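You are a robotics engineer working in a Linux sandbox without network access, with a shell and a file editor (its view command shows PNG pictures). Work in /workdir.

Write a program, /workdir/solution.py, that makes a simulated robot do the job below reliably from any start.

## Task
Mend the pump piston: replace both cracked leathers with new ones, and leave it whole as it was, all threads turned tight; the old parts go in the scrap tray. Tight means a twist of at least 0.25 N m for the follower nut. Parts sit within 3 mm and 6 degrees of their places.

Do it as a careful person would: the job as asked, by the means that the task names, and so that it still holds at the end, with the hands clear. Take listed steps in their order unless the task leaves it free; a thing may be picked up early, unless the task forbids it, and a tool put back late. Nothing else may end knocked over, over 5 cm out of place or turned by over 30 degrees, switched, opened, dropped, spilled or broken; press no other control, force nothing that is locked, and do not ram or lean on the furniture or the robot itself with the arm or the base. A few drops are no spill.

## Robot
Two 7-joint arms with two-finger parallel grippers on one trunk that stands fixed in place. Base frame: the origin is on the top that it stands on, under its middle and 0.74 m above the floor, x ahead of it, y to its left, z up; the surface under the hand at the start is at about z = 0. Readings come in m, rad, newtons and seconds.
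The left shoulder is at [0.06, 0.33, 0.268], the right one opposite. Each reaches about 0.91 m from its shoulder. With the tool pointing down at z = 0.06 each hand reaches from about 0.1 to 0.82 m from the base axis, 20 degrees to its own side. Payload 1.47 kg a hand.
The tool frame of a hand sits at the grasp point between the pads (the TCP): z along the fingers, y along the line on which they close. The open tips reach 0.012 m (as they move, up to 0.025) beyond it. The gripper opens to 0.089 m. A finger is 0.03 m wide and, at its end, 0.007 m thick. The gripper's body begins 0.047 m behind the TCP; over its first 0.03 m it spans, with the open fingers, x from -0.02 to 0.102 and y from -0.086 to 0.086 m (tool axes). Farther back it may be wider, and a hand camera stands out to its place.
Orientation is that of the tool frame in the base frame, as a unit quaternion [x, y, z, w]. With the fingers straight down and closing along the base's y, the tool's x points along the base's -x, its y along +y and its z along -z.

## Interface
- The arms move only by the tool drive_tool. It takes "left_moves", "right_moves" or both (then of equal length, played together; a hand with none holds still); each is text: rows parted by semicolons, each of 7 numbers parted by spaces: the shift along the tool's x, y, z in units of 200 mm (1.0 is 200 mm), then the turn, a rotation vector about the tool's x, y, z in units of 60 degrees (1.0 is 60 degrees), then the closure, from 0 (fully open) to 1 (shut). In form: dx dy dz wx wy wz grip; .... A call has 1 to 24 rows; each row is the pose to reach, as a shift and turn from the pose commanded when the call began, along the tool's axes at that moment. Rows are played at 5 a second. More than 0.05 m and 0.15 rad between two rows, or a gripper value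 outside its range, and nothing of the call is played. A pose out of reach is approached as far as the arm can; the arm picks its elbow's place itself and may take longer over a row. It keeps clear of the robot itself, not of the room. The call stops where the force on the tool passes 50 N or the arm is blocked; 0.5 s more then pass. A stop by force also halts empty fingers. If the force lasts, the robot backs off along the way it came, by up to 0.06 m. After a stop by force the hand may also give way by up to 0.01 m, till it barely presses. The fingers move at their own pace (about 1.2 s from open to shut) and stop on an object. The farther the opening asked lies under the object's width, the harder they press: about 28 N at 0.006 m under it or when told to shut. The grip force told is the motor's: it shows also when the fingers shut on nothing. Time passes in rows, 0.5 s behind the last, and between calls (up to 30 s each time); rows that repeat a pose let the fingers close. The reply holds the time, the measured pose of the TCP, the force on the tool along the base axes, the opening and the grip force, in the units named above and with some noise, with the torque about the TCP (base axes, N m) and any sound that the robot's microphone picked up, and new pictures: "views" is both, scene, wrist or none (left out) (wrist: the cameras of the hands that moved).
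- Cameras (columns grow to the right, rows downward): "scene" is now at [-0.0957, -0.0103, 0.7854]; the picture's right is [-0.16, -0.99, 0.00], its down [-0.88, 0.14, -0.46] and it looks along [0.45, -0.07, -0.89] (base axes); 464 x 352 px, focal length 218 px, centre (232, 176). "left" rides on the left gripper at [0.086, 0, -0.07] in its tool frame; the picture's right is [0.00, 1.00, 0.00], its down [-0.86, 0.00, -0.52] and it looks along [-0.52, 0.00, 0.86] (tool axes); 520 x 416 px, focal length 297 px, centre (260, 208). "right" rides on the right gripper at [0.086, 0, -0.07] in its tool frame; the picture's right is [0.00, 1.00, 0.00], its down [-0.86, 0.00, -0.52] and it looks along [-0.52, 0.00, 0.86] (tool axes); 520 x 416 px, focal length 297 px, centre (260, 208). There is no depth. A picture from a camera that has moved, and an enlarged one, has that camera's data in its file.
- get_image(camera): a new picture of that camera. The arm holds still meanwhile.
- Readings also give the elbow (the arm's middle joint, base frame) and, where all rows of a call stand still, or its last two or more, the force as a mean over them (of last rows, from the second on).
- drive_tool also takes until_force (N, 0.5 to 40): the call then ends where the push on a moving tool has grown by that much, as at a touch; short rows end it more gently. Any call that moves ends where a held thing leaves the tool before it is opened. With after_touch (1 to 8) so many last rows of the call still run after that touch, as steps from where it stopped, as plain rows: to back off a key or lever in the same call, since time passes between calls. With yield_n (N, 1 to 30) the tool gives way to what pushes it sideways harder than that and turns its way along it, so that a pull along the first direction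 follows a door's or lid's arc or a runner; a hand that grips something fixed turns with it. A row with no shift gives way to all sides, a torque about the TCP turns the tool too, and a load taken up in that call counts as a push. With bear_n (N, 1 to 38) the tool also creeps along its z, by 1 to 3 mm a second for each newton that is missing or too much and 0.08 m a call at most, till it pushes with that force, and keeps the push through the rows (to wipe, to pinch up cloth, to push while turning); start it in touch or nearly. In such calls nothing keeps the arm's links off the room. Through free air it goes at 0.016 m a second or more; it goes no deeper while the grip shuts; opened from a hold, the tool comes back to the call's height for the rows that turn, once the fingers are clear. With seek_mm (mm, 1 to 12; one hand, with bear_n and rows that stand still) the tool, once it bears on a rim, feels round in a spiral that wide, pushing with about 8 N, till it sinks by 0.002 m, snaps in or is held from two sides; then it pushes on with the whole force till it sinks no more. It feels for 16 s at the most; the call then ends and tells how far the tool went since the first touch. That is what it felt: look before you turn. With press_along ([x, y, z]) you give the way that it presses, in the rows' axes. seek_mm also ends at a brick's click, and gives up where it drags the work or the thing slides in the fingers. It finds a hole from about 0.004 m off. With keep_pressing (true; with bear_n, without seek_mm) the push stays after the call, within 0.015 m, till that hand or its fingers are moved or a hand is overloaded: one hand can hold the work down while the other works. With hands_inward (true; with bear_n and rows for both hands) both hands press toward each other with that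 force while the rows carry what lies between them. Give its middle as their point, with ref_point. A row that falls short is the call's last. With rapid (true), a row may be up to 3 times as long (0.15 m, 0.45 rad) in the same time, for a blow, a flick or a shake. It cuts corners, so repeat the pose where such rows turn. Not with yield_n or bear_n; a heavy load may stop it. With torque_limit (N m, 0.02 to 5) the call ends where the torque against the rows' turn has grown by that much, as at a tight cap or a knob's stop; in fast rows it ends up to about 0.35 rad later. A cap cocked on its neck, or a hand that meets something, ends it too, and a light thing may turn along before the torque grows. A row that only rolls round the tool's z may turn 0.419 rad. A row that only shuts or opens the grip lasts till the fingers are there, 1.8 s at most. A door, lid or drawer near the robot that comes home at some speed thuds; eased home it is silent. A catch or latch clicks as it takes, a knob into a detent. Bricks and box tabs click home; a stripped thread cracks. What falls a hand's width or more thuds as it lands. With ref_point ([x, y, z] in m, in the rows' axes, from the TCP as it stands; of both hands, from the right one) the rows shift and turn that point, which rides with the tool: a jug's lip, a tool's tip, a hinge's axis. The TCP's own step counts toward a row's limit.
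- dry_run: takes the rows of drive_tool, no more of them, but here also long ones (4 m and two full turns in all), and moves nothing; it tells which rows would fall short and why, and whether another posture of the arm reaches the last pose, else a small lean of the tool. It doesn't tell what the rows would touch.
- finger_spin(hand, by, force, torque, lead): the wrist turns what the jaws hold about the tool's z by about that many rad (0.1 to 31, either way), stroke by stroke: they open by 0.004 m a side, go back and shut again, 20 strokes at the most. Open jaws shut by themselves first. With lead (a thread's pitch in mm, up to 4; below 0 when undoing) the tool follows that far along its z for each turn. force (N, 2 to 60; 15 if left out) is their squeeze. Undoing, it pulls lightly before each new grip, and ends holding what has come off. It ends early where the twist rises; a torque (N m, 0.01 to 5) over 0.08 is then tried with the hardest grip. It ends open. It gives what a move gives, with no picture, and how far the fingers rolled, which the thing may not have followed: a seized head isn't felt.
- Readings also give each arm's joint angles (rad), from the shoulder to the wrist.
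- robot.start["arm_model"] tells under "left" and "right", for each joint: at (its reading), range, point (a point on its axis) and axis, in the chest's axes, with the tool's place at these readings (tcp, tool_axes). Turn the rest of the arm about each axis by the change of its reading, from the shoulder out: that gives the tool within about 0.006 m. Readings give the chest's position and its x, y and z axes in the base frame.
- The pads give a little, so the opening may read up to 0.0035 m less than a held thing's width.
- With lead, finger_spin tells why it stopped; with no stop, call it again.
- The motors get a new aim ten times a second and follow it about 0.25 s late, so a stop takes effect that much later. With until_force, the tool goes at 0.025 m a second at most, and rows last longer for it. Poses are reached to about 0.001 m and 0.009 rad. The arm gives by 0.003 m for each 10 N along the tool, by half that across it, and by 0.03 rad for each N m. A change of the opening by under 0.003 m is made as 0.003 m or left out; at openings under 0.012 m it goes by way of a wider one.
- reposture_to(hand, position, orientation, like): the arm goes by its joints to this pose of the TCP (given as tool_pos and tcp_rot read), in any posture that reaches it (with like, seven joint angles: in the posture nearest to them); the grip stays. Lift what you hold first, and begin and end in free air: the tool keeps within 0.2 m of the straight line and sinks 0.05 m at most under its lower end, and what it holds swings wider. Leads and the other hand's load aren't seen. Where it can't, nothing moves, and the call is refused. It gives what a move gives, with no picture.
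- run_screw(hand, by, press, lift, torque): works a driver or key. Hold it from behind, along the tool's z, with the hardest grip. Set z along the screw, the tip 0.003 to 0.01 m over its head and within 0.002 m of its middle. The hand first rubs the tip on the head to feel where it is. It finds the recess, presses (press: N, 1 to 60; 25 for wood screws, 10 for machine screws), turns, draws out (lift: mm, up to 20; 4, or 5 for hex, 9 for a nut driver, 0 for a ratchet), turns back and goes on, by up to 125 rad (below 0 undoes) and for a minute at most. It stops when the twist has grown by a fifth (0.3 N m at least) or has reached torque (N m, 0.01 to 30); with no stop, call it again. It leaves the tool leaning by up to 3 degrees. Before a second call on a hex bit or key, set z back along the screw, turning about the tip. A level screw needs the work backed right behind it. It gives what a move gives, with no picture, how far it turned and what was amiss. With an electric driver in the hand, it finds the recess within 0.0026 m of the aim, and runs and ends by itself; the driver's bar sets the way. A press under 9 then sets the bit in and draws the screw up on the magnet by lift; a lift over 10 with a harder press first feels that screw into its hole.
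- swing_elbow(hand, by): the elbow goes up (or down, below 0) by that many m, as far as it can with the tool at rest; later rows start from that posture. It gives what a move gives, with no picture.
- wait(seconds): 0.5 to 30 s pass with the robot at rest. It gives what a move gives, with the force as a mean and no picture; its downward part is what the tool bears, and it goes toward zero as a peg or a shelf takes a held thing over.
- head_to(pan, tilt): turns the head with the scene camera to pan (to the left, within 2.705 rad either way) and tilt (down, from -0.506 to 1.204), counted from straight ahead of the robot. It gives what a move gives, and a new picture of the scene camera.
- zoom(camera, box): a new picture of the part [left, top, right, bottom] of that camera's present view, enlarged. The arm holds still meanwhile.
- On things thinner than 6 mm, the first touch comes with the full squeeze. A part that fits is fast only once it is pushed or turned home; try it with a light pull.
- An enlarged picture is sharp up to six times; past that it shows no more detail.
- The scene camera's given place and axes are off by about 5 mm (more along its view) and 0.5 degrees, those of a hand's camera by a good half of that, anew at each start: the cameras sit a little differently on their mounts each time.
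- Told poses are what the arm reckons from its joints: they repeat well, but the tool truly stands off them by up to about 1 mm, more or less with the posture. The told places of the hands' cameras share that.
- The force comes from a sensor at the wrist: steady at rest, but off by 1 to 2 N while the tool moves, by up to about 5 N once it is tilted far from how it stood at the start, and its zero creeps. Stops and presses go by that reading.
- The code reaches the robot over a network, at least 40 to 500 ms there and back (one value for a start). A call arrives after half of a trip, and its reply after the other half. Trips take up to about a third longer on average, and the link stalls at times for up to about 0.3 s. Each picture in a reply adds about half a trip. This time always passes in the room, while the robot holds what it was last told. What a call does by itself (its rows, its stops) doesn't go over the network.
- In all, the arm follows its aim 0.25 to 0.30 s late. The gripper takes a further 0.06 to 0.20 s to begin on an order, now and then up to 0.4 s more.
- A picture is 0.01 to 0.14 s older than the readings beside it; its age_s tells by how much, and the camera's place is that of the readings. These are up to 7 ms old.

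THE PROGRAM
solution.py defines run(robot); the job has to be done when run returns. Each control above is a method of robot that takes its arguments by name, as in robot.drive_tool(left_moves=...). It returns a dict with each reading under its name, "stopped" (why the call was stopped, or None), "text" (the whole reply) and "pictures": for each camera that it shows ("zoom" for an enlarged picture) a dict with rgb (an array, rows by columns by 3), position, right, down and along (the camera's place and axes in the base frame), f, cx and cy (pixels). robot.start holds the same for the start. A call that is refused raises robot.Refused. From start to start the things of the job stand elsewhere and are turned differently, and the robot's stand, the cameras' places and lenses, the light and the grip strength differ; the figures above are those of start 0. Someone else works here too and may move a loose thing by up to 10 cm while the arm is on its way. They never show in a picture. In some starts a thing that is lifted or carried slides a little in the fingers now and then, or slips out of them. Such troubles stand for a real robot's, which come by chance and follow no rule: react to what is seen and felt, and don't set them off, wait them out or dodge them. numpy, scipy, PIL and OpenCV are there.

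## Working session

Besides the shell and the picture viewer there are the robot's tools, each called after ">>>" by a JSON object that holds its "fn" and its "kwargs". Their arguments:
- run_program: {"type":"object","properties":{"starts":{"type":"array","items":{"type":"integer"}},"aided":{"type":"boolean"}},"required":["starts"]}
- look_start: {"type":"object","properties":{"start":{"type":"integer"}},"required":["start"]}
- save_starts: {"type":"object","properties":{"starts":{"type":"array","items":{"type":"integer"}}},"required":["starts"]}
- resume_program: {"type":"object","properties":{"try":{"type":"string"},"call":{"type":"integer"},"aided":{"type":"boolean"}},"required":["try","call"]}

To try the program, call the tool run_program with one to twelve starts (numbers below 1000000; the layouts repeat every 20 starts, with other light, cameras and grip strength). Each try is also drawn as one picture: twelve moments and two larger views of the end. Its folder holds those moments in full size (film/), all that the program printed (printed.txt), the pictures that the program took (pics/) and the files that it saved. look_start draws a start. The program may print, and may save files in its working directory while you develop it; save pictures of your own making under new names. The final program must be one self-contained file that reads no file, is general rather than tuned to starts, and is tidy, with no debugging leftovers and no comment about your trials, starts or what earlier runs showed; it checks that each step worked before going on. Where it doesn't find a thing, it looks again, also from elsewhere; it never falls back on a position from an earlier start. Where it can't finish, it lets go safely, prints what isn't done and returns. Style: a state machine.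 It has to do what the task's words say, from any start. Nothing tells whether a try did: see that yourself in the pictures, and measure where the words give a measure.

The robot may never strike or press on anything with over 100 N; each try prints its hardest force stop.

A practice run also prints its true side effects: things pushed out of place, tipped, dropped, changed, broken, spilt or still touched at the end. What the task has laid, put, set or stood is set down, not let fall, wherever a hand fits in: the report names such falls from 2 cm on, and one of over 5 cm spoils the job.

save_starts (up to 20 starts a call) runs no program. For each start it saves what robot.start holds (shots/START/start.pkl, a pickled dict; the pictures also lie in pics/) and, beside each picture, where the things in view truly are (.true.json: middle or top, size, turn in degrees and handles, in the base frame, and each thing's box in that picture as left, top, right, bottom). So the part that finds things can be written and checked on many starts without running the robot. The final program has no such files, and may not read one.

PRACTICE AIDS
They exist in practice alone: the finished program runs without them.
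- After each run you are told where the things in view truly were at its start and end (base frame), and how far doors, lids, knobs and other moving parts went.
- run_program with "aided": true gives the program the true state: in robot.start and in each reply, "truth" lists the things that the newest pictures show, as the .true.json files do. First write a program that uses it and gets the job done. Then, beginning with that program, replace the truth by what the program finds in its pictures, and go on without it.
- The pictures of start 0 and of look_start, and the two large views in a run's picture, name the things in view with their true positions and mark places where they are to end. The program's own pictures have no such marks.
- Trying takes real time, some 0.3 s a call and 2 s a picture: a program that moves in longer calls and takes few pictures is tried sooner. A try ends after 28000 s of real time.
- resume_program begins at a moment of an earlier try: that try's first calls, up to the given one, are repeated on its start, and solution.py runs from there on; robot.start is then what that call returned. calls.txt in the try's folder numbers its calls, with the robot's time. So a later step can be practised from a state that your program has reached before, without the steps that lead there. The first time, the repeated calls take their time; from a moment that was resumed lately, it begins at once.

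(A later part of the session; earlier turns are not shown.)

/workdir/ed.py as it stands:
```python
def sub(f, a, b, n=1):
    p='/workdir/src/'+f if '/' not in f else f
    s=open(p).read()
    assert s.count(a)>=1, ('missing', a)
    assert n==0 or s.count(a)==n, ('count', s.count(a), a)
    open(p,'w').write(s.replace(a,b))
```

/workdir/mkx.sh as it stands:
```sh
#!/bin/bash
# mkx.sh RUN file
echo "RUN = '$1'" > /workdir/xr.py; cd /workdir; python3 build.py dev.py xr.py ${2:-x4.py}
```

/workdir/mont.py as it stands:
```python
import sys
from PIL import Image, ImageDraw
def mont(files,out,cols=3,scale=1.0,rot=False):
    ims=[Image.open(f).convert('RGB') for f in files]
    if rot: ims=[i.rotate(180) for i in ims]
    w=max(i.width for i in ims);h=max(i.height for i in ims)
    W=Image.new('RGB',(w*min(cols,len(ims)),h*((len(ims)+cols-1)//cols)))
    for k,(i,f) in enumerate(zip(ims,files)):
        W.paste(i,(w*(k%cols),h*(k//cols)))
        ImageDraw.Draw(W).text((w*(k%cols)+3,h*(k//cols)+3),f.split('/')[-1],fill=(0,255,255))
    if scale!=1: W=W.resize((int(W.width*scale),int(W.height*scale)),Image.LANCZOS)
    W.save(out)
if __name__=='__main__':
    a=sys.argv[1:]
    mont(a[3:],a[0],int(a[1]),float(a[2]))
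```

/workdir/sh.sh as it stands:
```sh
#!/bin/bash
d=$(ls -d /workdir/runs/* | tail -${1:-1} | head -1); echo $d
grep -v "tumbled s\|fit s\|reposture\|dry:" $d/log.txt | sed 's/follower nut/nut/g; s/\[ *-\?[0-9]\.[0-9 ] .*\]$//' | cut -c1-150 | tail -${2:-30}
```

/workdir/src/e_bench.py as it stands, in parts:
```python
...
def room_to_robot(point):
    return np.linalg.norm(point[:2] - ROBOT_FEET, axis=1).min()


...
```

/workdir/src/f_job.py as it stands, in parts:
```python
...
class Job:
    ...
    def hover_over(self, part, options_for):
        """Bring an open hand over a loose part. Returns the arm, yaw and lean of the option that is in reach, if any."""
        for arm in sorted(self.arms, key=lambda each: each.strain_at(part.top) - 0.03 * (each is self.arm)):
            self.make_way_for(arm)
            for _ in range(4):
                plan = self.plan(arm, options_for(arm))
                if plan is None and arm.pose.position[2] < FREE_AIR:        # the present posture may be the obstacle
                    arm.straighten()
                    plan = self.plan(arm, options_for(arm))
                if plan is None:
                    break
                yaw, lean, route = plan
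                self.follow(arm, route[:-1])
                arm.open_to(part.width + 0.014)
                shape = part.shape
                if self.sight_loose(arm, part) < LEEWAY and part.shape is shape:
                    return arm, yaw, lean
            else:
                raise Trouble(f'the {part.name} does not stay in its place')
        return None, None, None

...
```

```bash
cd /workdir && cat src/e_bench.py src/a_head.py
```

```text
# ------------------------------------------------------------------ what is known of the table

DRAG = 0.04         # how far a part is drawn out of a tight spot at a time


@dataclass(eq=False)
class Part:
    name: str
    shape: Shape                # as it lies
    tint: object                # how like its own colour a pixel is
    grip_depth: float           # of the finger tips under its top face
    scrap: bool = False
    missing: bool = False
    fallen: bool = False        # it may lie in any way
    top: np.ndarray = None      # middle of the top face, where it was last seen
    axis: tuple = (0, 0, 1)     # stands out of the top face
    doubted: list = field(default_factory=list)     # places at which it was thought to be, and could not be taken

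    @property
    def width(self):
        return 2 * self.shape.radius

    @property
    def centre(self):
        return self.top - self.shape.height / 2 * np.array(self.axis)

    @property
    def is_leather(self):
        return self.shape in (LEATHER, UPTURNED)

    @property
    def shapes(self):
        """The shapes that it can show."""
        return (LEATHER, UPTURNED) if self.is_leather else (self.shape,)

    def doubt(self):
        self.doubted.append(self.centre)
        self.missing = True

    def is_ruled_out(self, place):
        return sum(np.linalg.norm(place - other) < 0.03 for other in self.doubted) > 1

    def stand_at(self, top):
        self.top, self.axis, self.missing, self.fallen = top, UP, False, False

    def turn_over(self):
        """Count the other face as the top one."""
        self.top, self.axis = 2 * self.centre - self.top, -self.axis
        self.shape = {LEATHER: UPTURNED, UPTURNED: LEATHER}.get(self.shape, self.shape)

    def face_for(self, turn):
        """The face that a hand turned so takes as the top one, as its middle and its axis."""
        if not self.is_leather and turn.apply([0.6, 0, -0.8]) @ self.axis < 0:
            return 2 * self.centre - self.top, -self.axis
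        return self.top, self.axis

    def gripping(self, yaw, lean=0.0):
        """The pose at which the fingers take it across its width."""
        turn = pointing_down(yaw, lean)
        top, axis = self.face_for(turn)
        fingers = turn.apply(UP)
        sideways = fingers - (fingers @ axis) * axis
        depth = self.grip_depth - 0.015 * np.linalg.norm(sideways) - 3 * MM * (axis[2] < 0.99)
        return Pose(top - depth * axis + 0.010 * sideways - tip_length(self.width) * fingers, turn)

    def grips(self):
        """The ways to take it: the jaws close across its axis, and the hand can set it level afterwards."""
        for lean, yaw in itertools.product(LEANS + (0.5, -0.5, -0.65) * self.fallen, YAWS):
            turn = pointing_down(yaw, lean)
            x, y, z = turn.inv().apply(self.face_for(turn)[1])
            slant = np.arctan2(x, -z)
            if abs(y) < 0.2 and -0.5 < slant < 1.2:
                yield abs(slant) + 2 * abs(y), yaw, lean, self.gripping(yaw, lean)

    @property
    def is_on_rim(self):
        return abs(self.axis[2]) < 0.6

    def hooking(self, way, yaw, lean):
        """The pose at which the lower corner of the shut fingers is in its hole, or behind it if it is on its rim."""
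        turn, spot = pointing_down(yaw, lean), self.top - 6 * MM * UP
        if self.is_on_rim:
            behind = self.shape.height / 2 + self.shape.radius * abs(self.axis[2]) + 8 * MM
            spot = self.centre + 0.65 * self.shape.radius * UP - behind * way
        return Pose(spot - turn.apply([-0.015 * np.sign(lean), 0, tip_length(0.0)]), turn)

    def hooks(self, way):
        """The ways to get hold of it so as to draw it that way, best with the hand leaning ahead."""
        for lean, yaw in itertools.product((0.5, -0.5, 0.8, -0.8), YAWS):
            pose = self.hooking(way, yaw, lean)
            ahead = -unit(pose.turn.apply(UP) * [1, 1, 0]) @ way
            if ahead > -0.3:
                yield 0.2 * (abs(lean) - ahead), yaw, lean, pose


class Bench:
    """The things on the table, as far as the pictures have shown them."""

    def __init__(self):
        self.leaflet = self.tray = self.plate = self.stud = None
        both = ('lower', 'upper')
        self.old = [Part(f'{which} cracked leather', LEATHER, dark, 14 * MM, scrap=True) for which in both]
        self.new = [Part(f'{which} new leather', LEATHER, orange, 13.5 * MM, missing=True) for which in both]
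        self.spacer = Part('spacer', SPACER, grey, 21 * MM)
        self.nut = Part('follower nut', NUT, brass, 13 * MM)
        self.parts = [*self.old, *self.new, self.spacer, self.nut]
        self.stack = [self.old[0], self.spacer, self.old[1], self.nut]
        self.mended = [self.new[0], self.spacer, self.new[1], self.nut]
        self.held = None
        self.scrapped = []

    @property
    def stripped(self):
        return not any(part.scrap for part in self.stack)

    @property
    def stack_top(self):
        return self.stack[-1].top[2] if self.stack else SEATS[0]

    def lost(self):
        return next((part for part in self.parts if part.missing), None)

    def lose(self, part, near):
        part.top, part.axis, part.missing, part.fallen = np.append(near[:2], part.shape.height), UP, True, True
        self.held = None
        for parts in (self.stack, self.scrapped):
            if part in parts:
                parts.remove(part)

    def loose(self):
        return [part for part in self.parts if part is not self.held and part not in self.stack and not part.missing]

    def place_piston(self, x, y, yaw):
        self.plate, self.stud = Placing(x, y, yaw), np.array([x, y, STUD_TOP])
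        for part, seat in zip(self.stack, SEATS):
            part.stand_at(self.on_axis(seat))

    def on_axis(self, z):
        return np.array([self.stud[0], self.stud[1], z])

    def next_seat(self, part):
        """The height of a part's top face when it has been slid on: the nut stays on top of the thread."""
        return THREAD_END if part is self.nut else SEATS[len(self.stack)]

    def round_stud(self, shape, top):
        """The shape as it looks at that place: on the piston the stud hides some of it."""
        on_piston = np.linalg.norm(top[:2] - self.stud[:2]) < 5 * MM
        return replace(shape, post=STUD_TOP - top[2]) if on_piston else shape

    def floor_at(self, point):
        in_tray = np.all(np.abs(self.tray.to_own(point)[:2]) < (0.08, 0.055))
        return TRAY_FLOOR if in_tray else 0.0

    def is_open_table(self, point):
        """Whether a part can lie there within reach: not under or behind the robot, nor behind the leaflet."""
        behind = self.leaflet and self.leaflet.to_own(point)[0] > 0.1
        return point[0] > -0.18 and room_to_robot(point) > 0.09 and np.linalg.norm(point[:2] - self.stud[:2]) < 0.5 \
            and not behind

    def clearance(self, points, apart_from=None):
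        """How near these points come to anything that stands on the table."""
        distances = [post_distance(points, part.centre, part.shape.radius + 4 * MM * part.fallen,
                                   part.centre[2] + part.shape.radius if part.fallen else part.top[2])
                     for part in self.loose() if part is not apart_from]
        if self.plate:
            distances += [box_distance(points, self.plate, 0.140, 0.080, 0.012),
                          box_distance(points, self.plate, 0.090, 0.058, 0.045),
                          post_distance(points, self.stud, 0.026, self.stack_top),
                          post_distance(points, self.stud, 0.015, STUD_TOP)]
        if self.tray:
            for way in (1, -1):
                distances += [box_distance(points, self.tray, 0.160, 0.005, 0.028, (0, way * 0.0525)),
                              box_distance(points, self.tray, 0.005, 0.110, 0.028, (way * 0.0775, 0))]
        if self.leaflet:
            x, _, z = self.leaflet.to_own(points).T
            before_sheet = 0.42 * z - 0.9 * x
            from_stand = box_distance(points, self.leaflet, 0.2, 0.42, 0.268, (0.1, 0))
            distances.append(np.maximum(before_sheet, from_stand) - 0.008)
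        else:
            distances.append(points[:, 2] - 0.27)
        return min(distance.min() for distance in distances)

    def way_out(self, part):
        """The way in which a part can be drawn to where it has most room; one on its rim goes along its axis."""
        ways = np.stack([np.cos(YAWS), np.sin(YAWS), 0 * YAWS], -1)
        if part.is_on_rim:
            ways = unit(np.outer((1, -1), part.axis) * [1, 1, 0])

        def room(way):
            places = (part.centre + share * DRAG * way for share in (0.5, 1.0))
            return sum(min(self.clearance(place[None], part), room_to_robot(place) - 0.1) for place in places)

        return max(ways, key=room)

    def sheet_mask(self, view):
        """Zero where the leaflet is in the picture: its drawings are no parts."""
        return view.mask_without(*[self.leaflet.to_base(LEAFLET_SHEET)] if self.leaflet else [])

    def table_mask(self, view):
        """Zero where the piston in its clamp, the robot's trunk or its fingers are in the picture."""
        clamp = self.plate.to_base(PLATE_TOP + level_outline(0.140, 0.080, 0.0) + level_outline(0.090, 0.058, 0.045))
        column = [*disc(self.on_axis(0.045), 0.026), *disc(self.on_axis(self.stack_top), 0.026), *disc(self.stud, 0.01)]
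        return view.mask_without(clamp, column, TRUNK, *view.fingers)

    def find_leaflet(self, view):
        found = fit_outline(view, paleness(view.colour), LEAFLET_SHEET, Placing(0.35, 0, 0), 0.4, 1.4, 0.02)
        if found.score > 0.37:
            self.leaflet = found

    def find_tray(self, view):
        start, reach = (self.tray, 0.13) if self.tray else (Placing(0.3, 0, 0), 0.6)
        found = fit_outline(view, green(view.colour), TRAY_RIM, start, reach, np.pi / 2, 0.016)
        floor = found.to_base(np.mgrid[-0.07:0.07:9j, -0.045:0.045:7j, 0.02:0.02:1j].reshape(3, -1).T)
        if found.score < 0.45 or view.sample(green(view.colour), floor).mean() < 0.45:
            return False
        found.yaw = start.yaw + wrap(2 * (found.yaw - start.yaw)) / 2
        for part in self.scrapped:
            part.top = found.to_base(self.tray.to_own(part.top))
        self.tray = found
        return True

    def find_piston(self, view):
        plate = fit_outline(view, orange(view.colour) * self.sheet_mask(view), PLATE_TOP,
                            Placing(0.3, 0, 0), 0.5, np.pi / 2, 0.012)
        nuts = self.rings(view, NUT_ON_STUD, brass, SEATS[-1], (plate.x, plate.y), 0.03) if plate.score > 0.35 else []
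        if nuts:
            self.place_piston(*nuts[0].top[:2], plate.yaw)

    def rings(self, view, shape, tint, z, around, reach):
        """The level rings of one kind that a picture shows, the clearest first."""
        fits = [fit_ring(view, shape, place, UP, sliding(3 * MM))
                for place in Overhead(view, z, around, reach, self.sheet_mask(view)).rings(shape, tint)]
        return sorted((fit for fit in fits if is_like(fit, tint)), key=lambda fit: -fit.support)

    def is_taken(self, point, part):
        """Whether another loose part is known to lie there."""
        return any(np.linalg.norm(point[:2] - other.centre[:2]) < 0.025 for other in self.loose()
                   if other is not part and (other.tint is part.tint or part.fallen))

    def find_level(self, view, part, around, reach):
        """Look for a part that lies level on the table: at its last place, else round the one given."""
        if not part.missing:
            fit = fit_ring(view, part.shape, part.top, UP, sliding(12 * MM))
            if is_like(fit, part.tint):
                part.top = fit.top
                return True
        for fit in self.rings(view, part.shape, part.tint, part.shape.height, around, reach):
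            if not self.is_taken(fit.top, part) and np.linalg.norm(fit.top[:2] - self.stud[:2]) > 0.03:
                part.stand_at(fit.top)
                return True
        return False

    def tinted(self, view, part):
        """How like the part each pixel on the table is."""
        colour = cv2.GaussianBlur(view.colour, (0, 0), 1.2)
        return part.tint(colour) * unlike_table(colour) * self.table_mask(view)

    def likely_places(self, view, part, around, reach):
        """Where a part that may lie in any way could have its centre, with the support that a fit needs there."""
        patches = Overhead(view, 0.014, around, reach, self.sheet_mask(view)).patches(self.tinted(view, part))
        places = [(part.centre, 0.45)] * (not part.missing) + [(place, 0.55) for place in patches]
        return [(place, needed) for place, needed in places if self.is_open_table(place) and view.shows(place)
                and not self.is_taken(place, part) and not part.is_ruled_out(place)][:5]

    def find_tumbled(self, view, part, place, needed):
        """Look in a close picture for a part that may lie in any way."""
        fit = fit_tumbled(view, part.shapes, place, self.tinted(view, part))
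        if not is_sure(fit, part.tint, needed) or self.is_taken(fit.top, part):
            return False
        if fit.axis[2] > 0.93 and self.clearance(fit.top[None], part) > 0.035:      # nothing is there to lean on
            fit.axis = UP
        hang = max(depth * fit.axis[2] + radius * np.hypot(*fit.axis[:2]) for radius, depth in fit.shape.outer)
        above = fit.top[2] - hang - self.floor_at(fit.top)
        sight = fit.top - view.position
        part.top = fit.top - sight * above / sight[2] if above < 0.012 else fit.top
        part.shape, part.axis, part.missing, part.fallen = fit.shape, fit.axis, False, True
        if part.axis[2] < {LEATHER: -0.35, UPTURNED: 0.35}.get(part.shape, 0.0):
            part.turn_over()
        return True

    def is_in_tray(self, view, part):
        return self.floor_at(part.top) > 0 and green(view.sample(view.colour, disc(part.top, 0.022))).mean() < 0.5


def room_to_robot(point):
    return np.linalg.norm(point[:2] - ROBOT_FEET, axis=1).min()


def is_like(fit, tint):
    return fit.support > 0.5 and tint(fit.colour).mean() > 0.5


def is_sure(fit, tint, needed):
    """Whether a fit has the support needed; more is needed where glare or shade hides the colour."""
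    return fit.support > needed + 0.15 * (tint(fit.colour).mean() < 0.4)


def is_bare(view, spot, held):
    """Whether nothing lies on a spot, as far as the held part, given by its corners, lets it be seen."""
    colour = view.sample(view.colour * view.mask_without(held, *view.fingers)[..., None], disc(spot, 0.04))
    return np.mean(np.abs(colour[:, 1:]).max(1) > 0.13) < 0.04 and np.mean(dark(colour)) < 0.3


def disc(middle, radius):
    x, y = np.mgrid[-1:1:13j, -1:1:13j].reshape(2, -1)
    return middle + radius * np.stack([x, y, 0 * x], -1)[np.hypot(x, y) <= 1]
"""Mend the pump piston.

The follower nut comes off, the two cracked leathers go to the scrap tray, the stack is
built up again (leather, spacer, leather, nut) and the nut is turned tight.
Lengths are in m and angles in rad, in the base frame unless said otherwise.
"""
import itertools
from collections import Counter
from dataclasses import dataclass, field, replace
from functools import partial

import cv2
import numpy as np
from scipy.ndimage import map_coordinates
from scipy.optimize import least_squares
from scipy.spatial.transform import Rotation

UP = np.array([0.0, 0.0, 1.0])
MM = 0.001


# ------------------------------------------------------------------ the things of the job

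@dataclass(frozen=True)
class Shape:
    """A ring, told by its rims as (radius, depth under the top face), from the top down."""
    outer: tuple
    inner: tuple
    bands: tuple = ()           # further outer rims, which show only from the side
    post: float = 0.0           # how far the stud stands out of its hole

    @property
    def radius(self):
        return max(radius for radius, _ in self.outer)

    @property
    def height(self):
        return self.outer[-1][1]


def shape_in_mm(*lists_of_rims):
    return Shape(*(tuple((r * MM, d * MM) for r, d in rims) for rims in lists_of_rims))


LEATHER = shape_in_mm([(22.7, 0), (25.4, 16)], [(10.3, 0), (10.3, 4)])
UPTURNED = shape_in_mm([(25.4, 0), (22.7, 16)], [(22.9, 0), (20.5, 12), (10.3, 12), (10.3, 16)])   # a leather, cup up
SPACER = shape_in_mm([(19.9, 0), (21.5, 1.6), (21.0, 27)], [(10.4, 0), (10.4, 27)], [(21.2, 9), (21.2, 18)])
NUT = shape_in_mm([(20.1, 0), (20.8, 16)], [(10.25, 0), (10.25, 16)])
NUT_ON_STUD = shape_in_mm([(20.1, 0)], [(10.25, 0), (8.4, 4), (6.0, 4)])

STUD_RADIUS, STUD_TOP = 0.0099, 0.147
SEATS = (0.104, 0.131, 0.135, 0.151)    # top faces on the piston: leather, spacer, leather, nut
THREAD_END = 0.157                      # top face of the nut when it rests on the start of its thread
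TRAY_FLOOR = 0.004
TIGHTEN_TO = 0.40                       # N m, safely over the 0.25 that is asked for


class Trouble(Exception):
    """A step did not work as it should."""


class OutOfReach(Trouble):
    """An arm cannot get somewhere from the posture that it is in."""
```

```bash
cd /workdir && sed -n 312,375p src/f_job.py; cat src/d_arm.py; grep -n "ROBOT_FEET\|TRUNK" src/*.py
```

```text
            if bench.leaflet and bench.tray and bench.plate and not bench.lost():
                break
        else:
            raise Trouble('the leaflet, the piston, the tray or a new leather is not found')
        to_the_left = (bench.stud[1] + bench.tray.y) / 2 > 0.1
        for arm, turn in itertools.product(self.arms[::-1] if to_the_left else self.arms, (1.6, 2.2, 1.0)):
            self.make_way_for(arm)
            self.home_yaw = arm.outward * turn
            if self.route(arm, self.over_piston(TRAVEL_HEIGHTS[0]), self.over_piston(0.11)):
                self.arm = arm
                return
        raise OutOfReach('no arm reaches the piston')

    def calibrate(self):
        """Find the nut from afar; near looks from three sides tell where the stud stands and how the camera sits."""
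        bench, arm = self.bench, self.arm
        arm.open_to(FULL_GAP)
        nut, sightings = bench.on_axis(SEATS[-1]), []
        for z, yaw in ((0.27, 0.0), (0.19, 1.5), (0.19, -1.5), (0.19, 0.0)):
            goal = Pose(np.array([nut[0], nut[1], z]), pointing_down(self.home_yaw + yaw))
            if not sightings:
                self.travel(arm, goal)
                arm.look()
            elif arm.can_follow([goal]):
                arm.move(goal)
            view = arm.look_closely(nut, 0.045)
            freedoms = [*sliding(0.012 if sightings else 0.02), shift(UP, 6 * MM, 2 * MM)]
            fit = fit_ring(view, NUT_ON_STUD, nut, UP, freedoms)
            if fit.support < 0.6:
                self.arm = bench.plate = None
                raise Trouble('the nut is not seen on the piston')
            nut = nut if sightings else fit.top
            sightings.append((view.position, view.axes, appearance(view.position, view.axes, fit.top)))

        def misfit(unknowns):
            error, top = unknowns[:6], np.append(unknowns[6:], SEATS[-1])
            misses = [appearance(*remount(*told, error), top) - seen for *told, seen in sightings[1:]]
            return np.array([*np.ravel(misses), *error[:3] / (4 * MM), *error[3:] / 0.006])

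        solution = least_squares(misfit, np.append(np.zeros(6), nut[:2]), x_scale=MM, loss='soft_l1', f_scale=1.5)
        if np.sum(np.abs(solution.fun) > 4) > 1:
            raise Trouble('the looks at the nut disagree')
        arm.mount_error, arm.slack = solution.x[:6], 0.0
        bench.place_piston(*solution.x[6:], bench.plate.yaw)
        self.calibrated = True

    # ---- states: taking the piston apart

    def reach_round(self, part):
        """Bring the open fingers down round a part on the piston."""
        arm = self.arm
        goal = part.gripping(self.home_yaw)
        if np.linalg.norm(goal.position - arm.pose.position) < 0.012 and arm.gap > part.width + 6 * MM:
            arm.open_to(part.width + 0.016)
            arm.move(goal)
        else:
            self.travel(arm, self.over_piston(0.195))
            arm.open_to(part.width + 0.016)
            arm.move(goal, 5 * MM, until_force=5)
        arm.settle(goal)

    def nut_is_loose(self):
        """Try a nut that is seen at the end of its thread with a light pull."""
        arm, start = self.arm, self.arm.pose


# ------------------------------------------------------------------ moving

DOWN = Rotation.from_quat([0, 1, 0, 0])
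FULL_GAP = 0.0889
YAWS = np.radians(np.arange(-180, 180, 15))
LEANS = (0.0, 0.2, -0.2, 0.35, -0.35)       # above zero the camera's side of the hand is up
TRAVEL_HEIGHTS = (0.22, 0.27, 0.34, 0.40)   # of the TCP
FREE_AIR = 0.33                             # with the TCP over this height the hand is clear of everything
ELBOW_OUT = (1.15, -0.7, -0.31, 1.51, -0.27, 2.29, -1.4)    # a posture that leaves the other arm most room


def wrap(angle):
    return (angle + np.pi) % (2 * np.pi) - np.pi


def pointing_down(yaw, lean=0.0):
    return Rotation.from_euler('z', yaw) * DOWN * Rotation.from_euler('y', lean)


def tip_length(gap):
    """How far the finger tips stand out beyond the TCP at this opening."""
    return np.interp(gap, (0.018, 0.036, 0.053, 0.071, 0.089), (0.0255, 0.0247, 0.0226, 0.0188, 0.0125))


@dataclass
class Pose:
    position: np.ndarray
    turn: Rotation

    @property
    def yaw(self):
        _, _, z, w = (self.turn * DOWN.inv()).as_quat()
        return wrap(2 * np.arctan2(z, w))

    @property
    def slant(self):
        return (Rotation.from_euler('z', -self.yaw) * self.turn * DOWN.inv()).as_rotvec()

    def shifted(self, by):
        return Pose(self.position + by, self.turn)

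    def raised(self, by):
        return self.shifted(by * UP)

    def at_height(self, z):
        return self.raised(z - self.position[2])

    def is_near(self, other, distance, angle):
        return np.linalg.norm(self.position - other.position) < distance \
            and (self.turn.inv() * other.turn).magnitude() < angle

    def to_base(self, points):
        return self.position + self.turn.apply(points)

    def to_tool(self, points):
        return self.turn.inv().apply(points - self.position)


def between(start, end, swing, shares):
    """Poses along the straight line, the yaw changing by swing on the way."""
    yaw, first, last = start.yaw, start.slant, end.slant
    return [Pose(start.position + share * (end.position - start.position),
                 Rotation.from_euler('z', yaw + share * swing)
                 * Rotation.from_rotvec(first + share * (last - first)) * DOWN) for share in shares]


class Arm:
    """One arm with its hand and its camera."""

    def __init__(self, robot, side):
        self.robot, self.side = robot, side
        self.outward = 1 if side == 'left' else -1
        self.read(robot.start)
        self.closure = 1 - min(self.gap, FULL_GAP) / FULL_GAP
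        self.model = {key: np.array(value, float) for key, value in robot.start['arm_model'][side].items()}
        self.chest = np.array(robot.start['chest position'])
        picture = robot.start['pictures'][side]
        self.lens = View(picture, self.pose.to_tool(np.array(picture['position'])))
        self.lens.axes = self.pose.turn.inv().apply(self.lens.axes)
        self.mount_error = np.zeros(6)
        self.slack = 6 * MM             # allowance for the camera's mount till that is learnt
        self.table_colour = np.zeros(3)
        self.parked = False
        self.overhead = self.pose       # where the hand last was at a travelling height
        self.missed = []                # goals that it fell short of

    def read(self, reply):
        def reading(name):
            return np.array(reply[f'{self.side}_{name}'], float)

        self.pose = Pose(reading('tool_pos'), Rotation.from_quat(reading('tcp_rot')))
        self.gap = float(reading('finger_gap'))
        self.force, self.torque = reading('contact_force'), reading('ft_torque')
        self.joints = reading('joint angles')
        return reply

    def rows(self, poses):
        """The poses as rows for drive_tool; turns run on past half a circle without a jump."""
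        rows, last = [], np.array([0.0, 0.0, 0.0, 1.0])
        for pose in poses:
            quaternion = (self.pose.turn.inv() * pose.turn).as_quat()
            last = quaternion if quaternion @ last >= 0 else -quaternion
            turn = unit(last[:3]) * 2 * np.arctan2(np.linalg.norm(last[:3]), last[3])
            numbers = [*self.pose.to_tool(pose.position) / 0.2, *turn / np.radians(60), self.closure]
            rows.append(' '.join(f'{number:.5f}' for number in numbers))
        return {f'{self.side}_moves': '; '.join(rows)}

    def drive(self, poses, **options):
        self.parked = False
        if self.pose.position[2] > TRAVEL_HEIGHTS[0] - 5 * MM:
            self.overhead = self.pose
        return self.read(self.robot.drive_tool(**self.rows(poses), **options))['stopped']

    def tool_at(self, joints):
        model = self.model
        position, turn = model['tcp'], Rotation.from_matrix(model['tool_axes'].T)
        for point, axis, change in reversed(list(zip(model['point'], model['axis'], joints - model['at']))):
            step = Rotation.from_rotvec(axis * change)
            position, turn = point + step.apply(position - point), step * turn
        return Pose(position + self.chest, turn)

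    def strain_at(self, point):
        """How far a point on the table lies outside the ring round the shoulder in which the hand works at ease."""
        distance = np.linalg.norm((point - self.model['point'][0])[:2])
        return max(0.0, 0.26 - distance, distance - 0.66)

    def bearing(self, pose):
        """The direction from the shoulder to a pose, seen from above."""
        x, y, _ = pose.position - self.model['point'][0]
        return np.arctan2(y, x)

    def upright_posture(self, pose):
        """The joint angles that reach a pose with the elbow in the upright plane through hand and shoulder."""
        bearing = self.bearing(pose)
        guess = [-self.outward * bearing, 0, 0, 1.6, 0, 1.4, wrap(self.outward * (pose.yaw - bearing) - np.pi)]

        def misfit(joints):
            tool = self.tool_at(joints)
            return [*100 * (tool.position - pose.position), *20 * (tool.turn.inv() * pose.turn).as_rotvec(), joints[2]]

        return least_squares(misfit, guess).x

    def wrist_at(self, pose):
        """About where the last joint will stand at this pose."""
        turn = pose.yaw - self.pose.yaw - self.bearing(pose) + self.bearing(self.pose)
        return wrap(self.joints[-1] + self.outward * turn)

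    def swing(self, start, end):
        """The change of yaw between two poses that keeps the last joint off its ends."""
        change, carried = wrap(end.yaw - start.yaw), self.bearing(end) - self.bearing(start)
        if abs(change - carried) < 0.3:
            return change
        return carried + self.outward * (self.wrist_at(end) - self.wrist_at(start))

    def sweep(self, start, route, stride):
        """Poses along a route, a stride apart at most; 1 rad of yaw counts as 0.1 m."""
        poses = []
        for first, last in zip([start, *route], route):
            swing = self.swing(first, last)
            count = 1 + int(max(np.linalg.norm(last.position - first.position), 0.1 * abs(swing)) / stride)
            poses += between(first, last, swing, np.arange(1, count + 1) / count)
        return poses

    def can_follow(self, route):
        rows = self.rows(self.sweep(self.pose, route, 0.18))
        try:
            return 'every row is in reach' in self.robot.dry_run(**rows)['text']
        except self.robot.Refused:
            return False

    def glide(self, goal, step, **options):
        """Go straight to goal in rows of that step at most. Returns why it stopped, if it did."""
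        for _ in range(12):
            swing = self.swing(self.pose, goal)
            turn = abs(swing) + np.linalg.norm(goal.slant - self.pose.slant)
            needed = max(np.linalg.norm(goal.position - self.pose.position) / step, turn / 0.13, 1)
            ease = [0.3, 0.65] if needed > 2 and step > 0.01 else []
            lengths = np.cumsum([*ease, *[1] * int(np.ceil(needed - 2 * sum(ease))), *ease[::-1]])
            poses = between(self.pose, goal, swing, lengths / lengths[-1])
            stopped = self.drive(poses[:22], **options)
            if stopped or len(poses) <= 22:
                return stopped
        return 'it gets no nearer'

    def move(self, goal, step=0.035, **options):
        stopped = self.glide(goal, step, **options)
        if stopped:
            raise Trouble(stopped.split(';')[0])
        if not self.pose.is_near(goal, 6 * MM, 0.06):
            self.missed.append(goal)
            raise OutOfReach(f'the {self.side} arm fell short of its goal')

    def settle(self, goal, within=0.3 * MM):
        """Work off the little that a move leaves over."""
        for _ in range(4):
            miss = goal.position - self.pose.position
            if np.hypot(miss[0], miss[1]) < within and abs(miss[2]) < 2.5 * within:
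                return
            self.move(goal)

    def open_to(self, gap):
        self.closure = float(np.clip(1 - gap / FULL_GAP, 0, 1))
        self.drive([self.pose] * 2)

    def shut(self):
        self.closure = 1.0
        self.drive([self.pose] * 3)

    def spin(self, **options):
        reply = self.read(self.robot.finger_spin(hand=self.side, **options))
        self.closure = 1 - min(self.gap, FULL_GAP) / FULL_GAP
        return reply['stopped'] or ''

    def draw_back(self):
        """Gently up to a travelling height: straight up, or else the way that the hand came down."""
        for goal in (self.pose.at_height(TRAVEL_HEIGHTS[0]), self.overhead):
            if self.pose.position[2] < TRAVEL_HEIGHTS[0] - 5 * MM:
                self.glide(goal, 5 * MM, until_force=15)

    def climb(self):
        """Up to where the arm has free air all round."""
        if self.pose.position[2] < FREE_AIR:
            self.glide(self.pose.at_height(FREE_AIR), 0.035)
        x, y, z = self.pose.position
        self.glide(Pose(np.array([np.clip(x, 0.25, 0.33), y, max(z, 0.40)]), self.pose.turn), 0.04)

    def reposture(self, goal, like):
        try:
            self.read(self.robot.reposture_to(hand=self.side, position=goal.position.tolist(),
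                                              orientation=goal.turn.as_quat().tolist(), like=list(map(float, like))))
        except self.robot.Refused:
            self.glide(goal, 0.04)

    def straighten(self):
        """Bring the elbow upright again: long moves and turns let the arm's posture wander."""
        self.climb()
        goal = Pose(self.pose.position, pointing_down(1.6 * self.outward))
        self.reposture(goal, self.upright_posture(goal))

    def park(self):
        """Up and out to its own side, clear of the work and of the scene camera's view."""
        if not self.parked:
            rest = Pose(np.array([0.25, 0.32 * self.outward, 0.55]), pointing_down(self.outward))
            self.climb()
            self.glide(Pose(rest.position, self.pose.turn), 0.04)
            self.reposture(rest, ELBOW_OUT)
            self.parked = True

    def view_of(self, picture):
        """A picture of the hand's camera, placed by the tool's reading and the camera's learnt mount."""
        view = View(picture)
        self.pose = Pose(self.pose.position, Rotation.from_matrix(view.axes.T @ self.lens.axes))
        position, axes = remount(self.lens.position, self.lens.axes, self.mount_error)
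        view.position, view.axes = self.pose.to_base(position), self.pose.turn.apply(axes)
        view.fingers = [self.pose.to_base(finger_points(self.gap) * [1, way, 1]) for way in (1, -1)]
        return view

    def look(self):
        view = self.view_of(self.robot.get_image(camera=self.side)['pictures'][self.side])
        self.table_colour = view.balance(self.pose.position).table
        return view

    def look_closely(self, point, half=0.04):
        box = self.lens.box_round(self.pose.to_tool(point), half)
        view = self.view_of(self.robot.zoom(camera=self.side, box=box)['pictures']['zoom'])
        view.colour -= self.table_colour
        return view


def remount(position, axes, error):
    """A camera's place and axes, put right by a shift and a turn in its own axes."""
    return position + error[:3] @ axes, Rotation.from_rotvec(error[3:]).as_matrix().T @ axes


def appearance(position, axes, point):
    """The direction and the size with which a camera sees a thing, each counted in its usual error."""
    local = axes @ (point - position)
    return np.append(local / 0.002, 1 / 0.03) / np.linalg.norm(local)


def finger_points(gap):
    """Points on the outside of the finger on the tool's +y side, in the tool frame."""
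    tip = tip_length(gap)
    outline = ((-0.035, 0.0), (tip, 0.0), (tip, 0.007), (tip - 0.012, 0.011), (tip - 0.025, 0.014),
               (tip - 0.040, 0.020), (-0.035, 0.035))
    return np.array([(x, gap / 2 + y, z) for z, y in outline for x in (-0.015, 0, 0.015)])


def hand_points(gap):
    """Points on the outside of the fingers, the gripper and its camera, in the tool frame."""
    points = [*finger_points(gap), *finger_points(gap) * [1, -1, 1]]
    blocks = (((-0.015, 0.015), gap / 2 + 0.047, (-0.09, -0.05)),   # knuckles
              ((-0.032, 0.032), 0.053, (-0.10, -0.044)),            # gripper
              ((-0.043, 0.043), 0.053, (-0.22, -0.11)),             # wrist
              ((-0.062, 0.105), 0.018, (-0.135, -0.075)),           # fittings
              ((0.075, 0.105), 0.016, (-0.075, -0.063)))            # camera
    for xs, y, zs in blocks:
        points += itertools.product(*(np.linspace(low, high, 2 + int((high - low) / 0.022))
                                      for low, high in (xs, (-y, y), zs)))
    return np.array(points)


def box_distance(points, placing, length, width, top, at=(0, 0)):
    x, y, z = placing.to_own(points).T
    beyond = np.abs(x - at[0]) - length / 2, np.abs(y - at[1]) - width / 2, z - top
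    return np.linalg.norm(np.maximum(beyond, 0), axis=0)


def post_distance(points, middle, radius, top):
    beyond = np.linalg.norm(points[:, :2] - middle[:2], axis=1) - radius, points[:, 2] - top
    return np.linalg.norm(np.maximum(beyond, 0), axis=0)
src/c_find.py:95:ROBOT_FEET = ((0.0, 0.0), (0.06, 0.33), (0.06, -0.33))
src/c_find.py:96:TRUNK = list(itertools.product((-0.15, 0.05), (-0.045, 0.045), (0.0, 0.3)))
src/e_bench.py:205:        return view.mask_without(clamp, column, TRUNK, *view.fingers)
src/e_bench.py:288:    return np.linalg.norm(point[:2] - ROBOT_FEET, axis=1).min()
```

```bash
cd /workdir && ls runs | tail -20; ./sh.sh 1 40; cat x2.py
```

```text
063_start111
063_start112
063_start113
064_start100
064_start101
064_start102
064_start103
064_start104
064_start105
064_start108
064_start109
064_start110
064_start111
064_start112
064_start113
065_start112
066_start113
067_start112
068_start113
069_start112
/workdir/runs/069_start112
 208.9 #47 p0 STATE recover nut 
 234.2 #49 p0 STATE search nut 
 239.8 #56 p1    sight_on_piston False [ 0.2141 -0.0899  0.016 ]
 239.8 #57 p2    find_tumbled False at [ 0.2299 -0.06    0.147 ] 
 256.6 #68 p6    find_tumbled True at [ 0.126  -0.2582  0.014 ] [ 0.1267 -0.2597  0.008 ] axis [0. 0. 1.] 
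 256.6 #68 p6 STATE fetch nut
 262.3 #245 p6    plan left yaw -135 lean -0.35 via [[0.251, 0.32, 0.55], [0.13, -0.256, 0.22], [0.13, -0.256, 0.101]]
 329.1 #250 p8    find_tumbled True at [ 0.1267 -0.2597  0.008 ] [ 0.1167 -0.2664  0.008 ] axis [0. 0. 1.] 
 329.1 #502 p8    plan None
 423.4 #758 p8    plan None
 519.5 #1015 p8    plan None
 519.5 #1015 p8 STATE drag nut 
 611.8 #1021 p8    plan left yaw -135 lean -0.5 via [[0.25, 0.32, 0.55], [0.144, -0.239, 0.22], [0.144, -0.239, 0.11]]
 619.8 #1025 p9   TROUBLE the nut is not where it was ['drag', 'hover_over', 'sight_loose']
 619.8 #1025 p9 STATE recover nut 
 621.7 #1026 p9 STATE search nut 
 649.2 #1042 p13    find_tumbled True at [ 0.1259 -0.2587  0.014 ] [ 0.1267 -0.2597  0.008 ] axis [0. 0. 1.] 
 649.2 #1042 p13 STATE fetch nut
 655.2 #1219 p13    plan left yaw -135 lean -0.35 via [[0.25, 0.32, 0.549], [0.13, -0.256, 0.22], [0.13, -0.256, 0.101]]
 722.2 #1224 p15    find_tumbled True at [ 0.1267 -0.2597  0.008 ] [ 0.1166 -0.2665  0.008 ] axis [0. 0. 1.] 
 722.2 #1476 p15    plan None
 816.4 #1732 p15    plan None
 912.2 #1989 p15    plan None
 912.2 #1989 p15 STATE drag nut 
1004.2 #1995 p15    plan left yaw -135 lean -0.5 via [[0.251, 0.32, 0.55], [0.144, -0.239, 0.22], [0.144, -0.239, 0.11]]
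1012.2 #1999 p16   TROUBLE the nut is not where it was ['drag', 'hover_over', 'sight_loose']
1012.2 #1999 p16 STATE recover nut 
1014.2 #2000 p16 STATE search nut 
1072.2 #2042 p27   TROUBLE the nut is not found ['search']
1072.2 #2042 p27 STATE recover nut 
1074.1 #2043 p27 STATE search nut 
1123.6 #2081 p38   TROUBLE the nut is not found ['search']
1123.6 #2081 p38 STATE recover nut 
1125.5 #2082 p38 STATE search nut 
1206.6 #2127 p50   TROUBLE the nut is not found ['search']
1206.6 #2127 p50 STATE recover nut 
1208.5 #2128 p50 STATE search nut 
1309.5 #2175 p62   TROUBLE the nut is not found ['search']
1309.5 #2175 p62 END
def save_state(job): pass
def run(robot):
    job = Job(Spy(robot))
    rng = np.random.default_rng(int(abs(robot.start['right_tool_pos'][0]) * 1e7 + abs(robot.start['left_tool_pos'][1]) * 1e5 + np.asarray(robot.start['pictures']['scene']['rgb']).sum()) % 2**31)
    bench = job.bench
    nut = bench.nut
    count = [0]
    pending = []
    def drop():
        arm = job.holder
        if arm is not job.arm or not job.held_well():
            return job.lay_aside
        count[0] += 1
        gap = (0.008, 0.045)[count[0] % 2]
        d = rng.uniform(0.004, 0.075); a = rng.uniform(-np.pi, np.pi)
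        place = bench.on_axis(STUD_TOP + gap + 0.016) + bench.plate.to_base([d * np.cos(a), d * np.sin(a), 0]) - bench.plate.to_base([0, 0, 0])
        job.travel(arm, job.carrying(np.append(place[:2], 0.21), job.home_yaw))
        arm.move(job.carrying(place, job.home_yaw))
        pending[:] = [gap, d, a, place]
        arm.open_to(0.06); arm.shut()
        job.robot.wait(seconds=4)
        raise Trouble('dropped %d' % count[0])
    def next_state():
        if job.arm is None: return job.survey
        if not job.calibrated: return job.calibrate
        if pending and not nut.missing:
            gap, d, a, place = pending
            log('RESULT %.3f %.3f %.0f' % (gap, d, np.degrees(a)), '%.3f' % np.linalg.norm(nut.centre[:2] - place[:2]), 'stud' if nut in bench.stack else 'axisz %.2f z %.3f' % (np.array(nut.axis)[2], nut.centre[2]))
            pending.clear()
        if count[0] >= 16 and not pending: return None
        if bench.held: return drop
        if nut.missing: return job.search
        return job.unscrew if nut in bench.stack else job.fetch
    job.next_state = next_state
    job.wanted = lambda: nut
    job.finish = lambda: None
    global MOST_REPEATS
    MOST_REPEATS = 3
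    try: job.run()
    except Exception: log(traceback.format_exc())
    if pending: log('RESULT %.3f %.3f %.0f' % (pending[0], pending[1], np.degrees(pending[2])), '9.000 lost')
    log('END')
```

```bash
cd /workdir && ls runs/069_start112 runs/069_start112/pics | head -80; cat pv.py; grep -n "" runs/069_start112/log.txt | sed -n 1,40p | cut -c1-200
```

```text
runs/069_start112:
calls.txt
film
film.png
log.txt
pics
printed.txt
solution.py

runs/069_start112/pics:
073_right.json
073_right.png
074_left.json
074_left.png
084_zoom.json
084_zoom.png
085_zoom.json
085_zoom.png
090_right.json
090_right.png
095_scene.json
095_scene.png
096_zoom.json
096_zoom.png
097_zoom.json
097_zoom.png
1072_left.json
1072_left.png
1083_right.json
1083_right.png
1087_scene.json
1087_scene.png
1088_zoom.json
1088_zoom.png
1089_zoom.json
1089_zoom.png
1272_left.json
1272_left.png
1273_zoom.json
1273_zoom.png
2055_left.json
2055_left.png
2067_right.json
2067_right.png
2071_scene.json
2071_scene.png
2072_zoom.json
2072_zoom.png
2073_zoom.json
2073_zoom.png
2074_zoom.json
2074_zoom.png
2075_zoom.json
2075_zoom.png
2081_right.json
2081_right.png
2085_right.json
2085_right.png
2089_right.json
2089_right.png
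2093_right.json
2093_right.png
2099_right.json
2099_right.png
2106_right.json
2106_right.png
2110_scene.json
2110_scene.png
2111_zoom.json
2111_zoom.png
2112_zoom.json
2112_zoom.png
2113_zoom.json
2113_zoom.png
2114_zoom.json
2114_zoom.png
2120_right.json
2120_right.png
2124_right.json
2124_right.png
"""pv.py cols scale RUN skip p# ... -> pics/m.png"""
import sys, glob
from mont import mont
cols, scale, run, skip = int(sys.argv[1]), float(sys.argv[2]), sys.argv[3], int(sys.argv[4])
fs = sorted(glob.glob(f'/workdir/runs/{run}/pics/*.png'), key=lambda f: int(f.split('/')[-1].split('_')[0]))
fs = [f for f in fs if '/000_' not in f]
mont([fs[int(k) - 1 + skip] for k in sys.argv[5:]], 'pics/m.png', cols, scale)
1: 208.9 #47 p0 STATE recover follower nut [ 1.5 -0.7 -0.4  2.6 -0.3  1.2 -0.3] [ 1.1 -0.7 -0.3  1.5 -0.3  2.3 -1.5]
2: 234.2 #49 p0 STATE search follower nut [ 1.5 -0.7 -0.4  2.6 -0.3  1.2 -0.3] [ 1.1 -0.7 -0.3  1.5 -0.3  2.3 -1.5]
3: 237.4 #52 p0    reposture left [ 1.1 -0.7 -0.3  1.5 -0.3  2.3 -1.5]
4: 239.8 #56 p1       fit s0.12 d [-1.57 -1.17 -4.67] col [-0.71 -0.01 -0.03]
5: 239.8 #56 p1    sight_on_piston False [ 0.2141 -0.0899  0.016 ]
6: 239.8 #57 p2       tumbled s0.51 [ 0.2401 -0.0781  0.1624] [-0.03 -0.72  0.69]  col [-0.97 -0.09  0.01] 1.4s
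7: 239.8 #57 p2    find_tumbled False at [ 0.2299 -0.06    0.147 ] 
8: 255.2 #65 p3    reposture right [ 1.1 -0.7 -0.3  1.5 -0.3  2.3 -1.5]
9: 256.6 #68 p6       tumbled s1.28 [ 0.1282 -0.2615  0.0108] [-0.   -0.01  1.  ]  col [-0.75  0.18  0.57] 1.2s
10: 256.6 #68 p6    find_tumbled True at [ 0.126  -0.2582  0.014 ] [ 0.1267 -0.2597  0.008 ] axis [0. 0. 1.] 
11: 256.6 #68 p6 STATE fetch follower nut
12: 262.3 #70 p6    reposture left [ 0.1 -0.6 -0.   1.6  0.   2.2 -1.5]
13: 262.3 #245 p6     dry: {'the arm would meet the other a': 172, "the arm would meet the robot's": 2}
14: 262.3 #245 p6    plan left yaw -135 lean -0.35 via [[0.251, 0.32, 0.55], [0.13, -0.256, 0.22], [0.13, -0.256, 0.101]]
15: 329.1 #250 p8       tumbled s1.34 [ 0.1172 -0.2659  0.0173] [-0.  0.  1.]  col [-0.05  0.15  0.57] 1.4s
16: 329.1 #250 p8    find_tumbled True at [ 0.1267 -0.2597  0.008 ] [ 0.1167 -0.2664  0.008 ] axis [0. 0. 1.] 
17: 329.1 #502 p8     dry: {'the arm would meet the other a': 214, "the arm would meet the robot's": 16, 'the arm is stretched': 22}
18: 329.1 #502 p8    plan None
19: 423.4 #506 p8    reposture left [-1.8 -0.9  2.1  0.4  1.1  2.1  1.5]
20: 423.4 #758 p8     dry: {'the arm would meet the other a': 224, "the arm would meet the robot's": 6, 'the arm is stretched': 22}
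21: 423.4 #758 p8    plan None
22: 516.2 #761 p8    reposture left [ 1.1 -0.7 -0.3  1.6 -0.3  2.3 -1.5]
23: 519.5 #763 p8    reposture right [ 0.1 -0.6 -0.   1.6  0.   2.2 -1.5]
24: 519.5 #1015 p8     dry: {"the arm would meet the robot's": 249, 'joint 2 at its end (1 is at th': 2, 'joint 2, 4 at its end (1 is at': 1}
25: 519.5 #1015 p8    plan None
26: 519.5 #1015 p8 STATE drag follower nut [ 0.1 -0.6 -0.   1.6  0.   2.2 -1.5]
27: 608.5 #1018 p8    reposture right [ 1.1 -0.7 -0.3  1.5 -0.3  2.3 -1.5]
28: 611.8 #1020 p8    reposture left [ 0.1 -0.6 -0.   1.6 -0.   2.2 -1.5]
29: 611.8 #1021 p8    plan left yaw -135 lean -0.5 via [[0.25, 0.32, 0.55], [0.144, -0.239, 0.22], [0.144, -0.239, 0.11]]
30: 619.8 #1025 p9   TROUBLE the follower nut is not where it was ['drag', 'hover_over', 'sight_loose']
31: 619.8 #1025 p9 STATE recover follower nut [-0.7 -0.8  1.6  1.8  1.4  1.4  1.4]
32: 621.7 #1026 p9 STATE search follower nut [-0.7 -0.8  1.6  1.8  1.4  1.4  1.4]
33: 633.5 #1030 p9    reposture left [ 1.1 -0.7 -0.3  1.5 -0.3  2.3 -1.5]
34: 636.9 #1032 p9    reposture right [ 0.1 -0.6 -0.   1.6 -0.   2.2 -1.5]
35: 647.9 #1039 p10    reposture right [ 1.1 -0.7 -0.3  1.5 -0.3  2.3 -1.5]
36: 649.2 #1042 p13       tumbled s1.29 [ 0.1282 -0.2615  0.0108] [ 0.   -0.01  1.  ]  col [-0.81  0.19  0.58] 1.4s
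37: 649.2 #1042 p13    find_tumbled True at [ 0.1259 -0.2587  0.014 ] [ 0.1267 -0.2597  0.008 ] axis [0. 0. 1.] 
38: 649.2 #1042 p13 STATE fetch follower nut
39: 655.2 #1044 p13    reposture left [ 0.1 -0.6 -0.   1.6 -0.   2.2 -1.5]
40: 655.2 #1219 p13     dry: {'the arm would meet the other a': 173, "the arm would meet the robot's": 1}
```

```bash
cd /workdir && python3 - <<'E'
from ed import sub
sub('e_bench.py', "room_to_robot(point) > 0.09 and np.linalg.norm(point[:2] - self.stud[:2]) < 0.5 \\\n            and not behind", "room_to_robot(point) > 0.075 and not behind \\\n            and np.linalg.norm(point[:2] - self.stud[:2]) < 0.5")
sub('f_job.py', '"""Bring an open hand over a loose part. Returns the arm, yaw and lean of the option that is in reach, if any."""', '"""Bring an open hand over a loose part. Returns the arm, yaw and lean of an option in reach, if any."""')
E
./mkx.sh 064_start112; python3 pv.py 2 1.0 069_start112 0 8 9 1 2
```

```text
(no output)
```

View /workdir/pics/m.png

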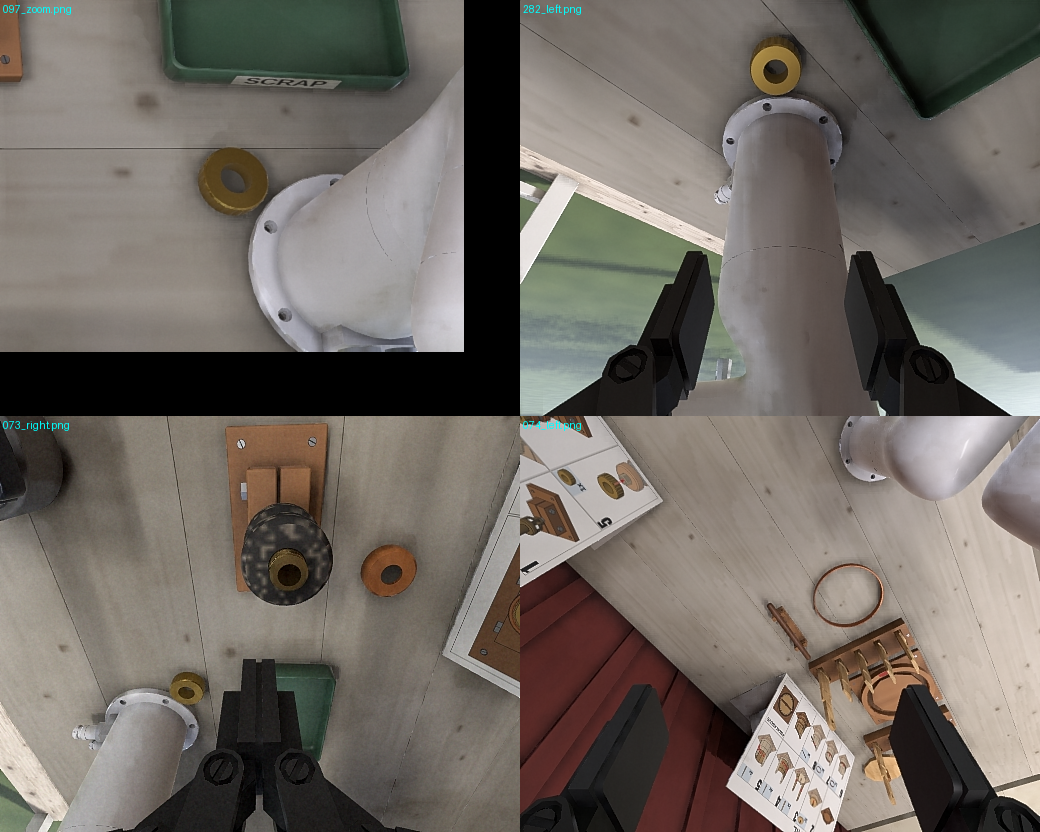

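>>> {"fn": "resume_program", "kwargs": {"try": "064_start112", "call": 57, "aided": true}}

```text
start 112: the program ran to its end; ended at 1268 s after 2236 calls; force stops 0; side effects: none; picture: runs/070_start112/film.png
truly, at the start (base frame, m): spacer ring middle [0.23, -0.06, 0.117], turned -90.0 degrees; new leather middle [0.341, -0.115, 0.008], turned -136.0 degrees; new leather middle [0.186, 0.091, 0.008], turned -129.0 degrees; follower nut middle [0.23, -0.06, 0.143], turned -90.0 degrees; cracked leather middle [0.23, -0.06, 0.096], turned -90.0 degrees; cracked leather middle [0.23, -0.06, 0.127], turned -90.0 degrees; scrap tray top [0.24, -0.31, 0.004], turned -93.0 degrees; leaflet middle [0.531, -0.015, 0.133], turned -92.0 degrees; scrap tray middle [0.24, -0.31, 0.014], turned -93.0 degrees
truly, at the end (base frame, m): new leather middle [0.341, -0.115, 0.008], turned -136.0 degrees; new leather middle [0.186, 0.091, 0.008], turned -129.0 degrees; follower nut middle [0.12, -0.263, 0.008], turned -132.0 degrees; cracked leather middle [0.23, -0.06, 0.096], turned -90.0 degrees; cracked leather middle [0.23, -0.06, 0.127], turned -90.0 degrees; scrap tray top [0.24, -0.31, 0.004], turned -93.0 degrees; scrap tray middle [0.24, -0.31, 0.014], turned -93.0 degrees; leaflet middle [0.531, -0.015, 0.133], turned -92.0 degrees
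drag: the follower nut could not be taken where it lay
drag: the follower nut could not be taken where it lay
drag: the follower nut could not be taken where it lay
drag: the follower nut could not be taken where it lay
```

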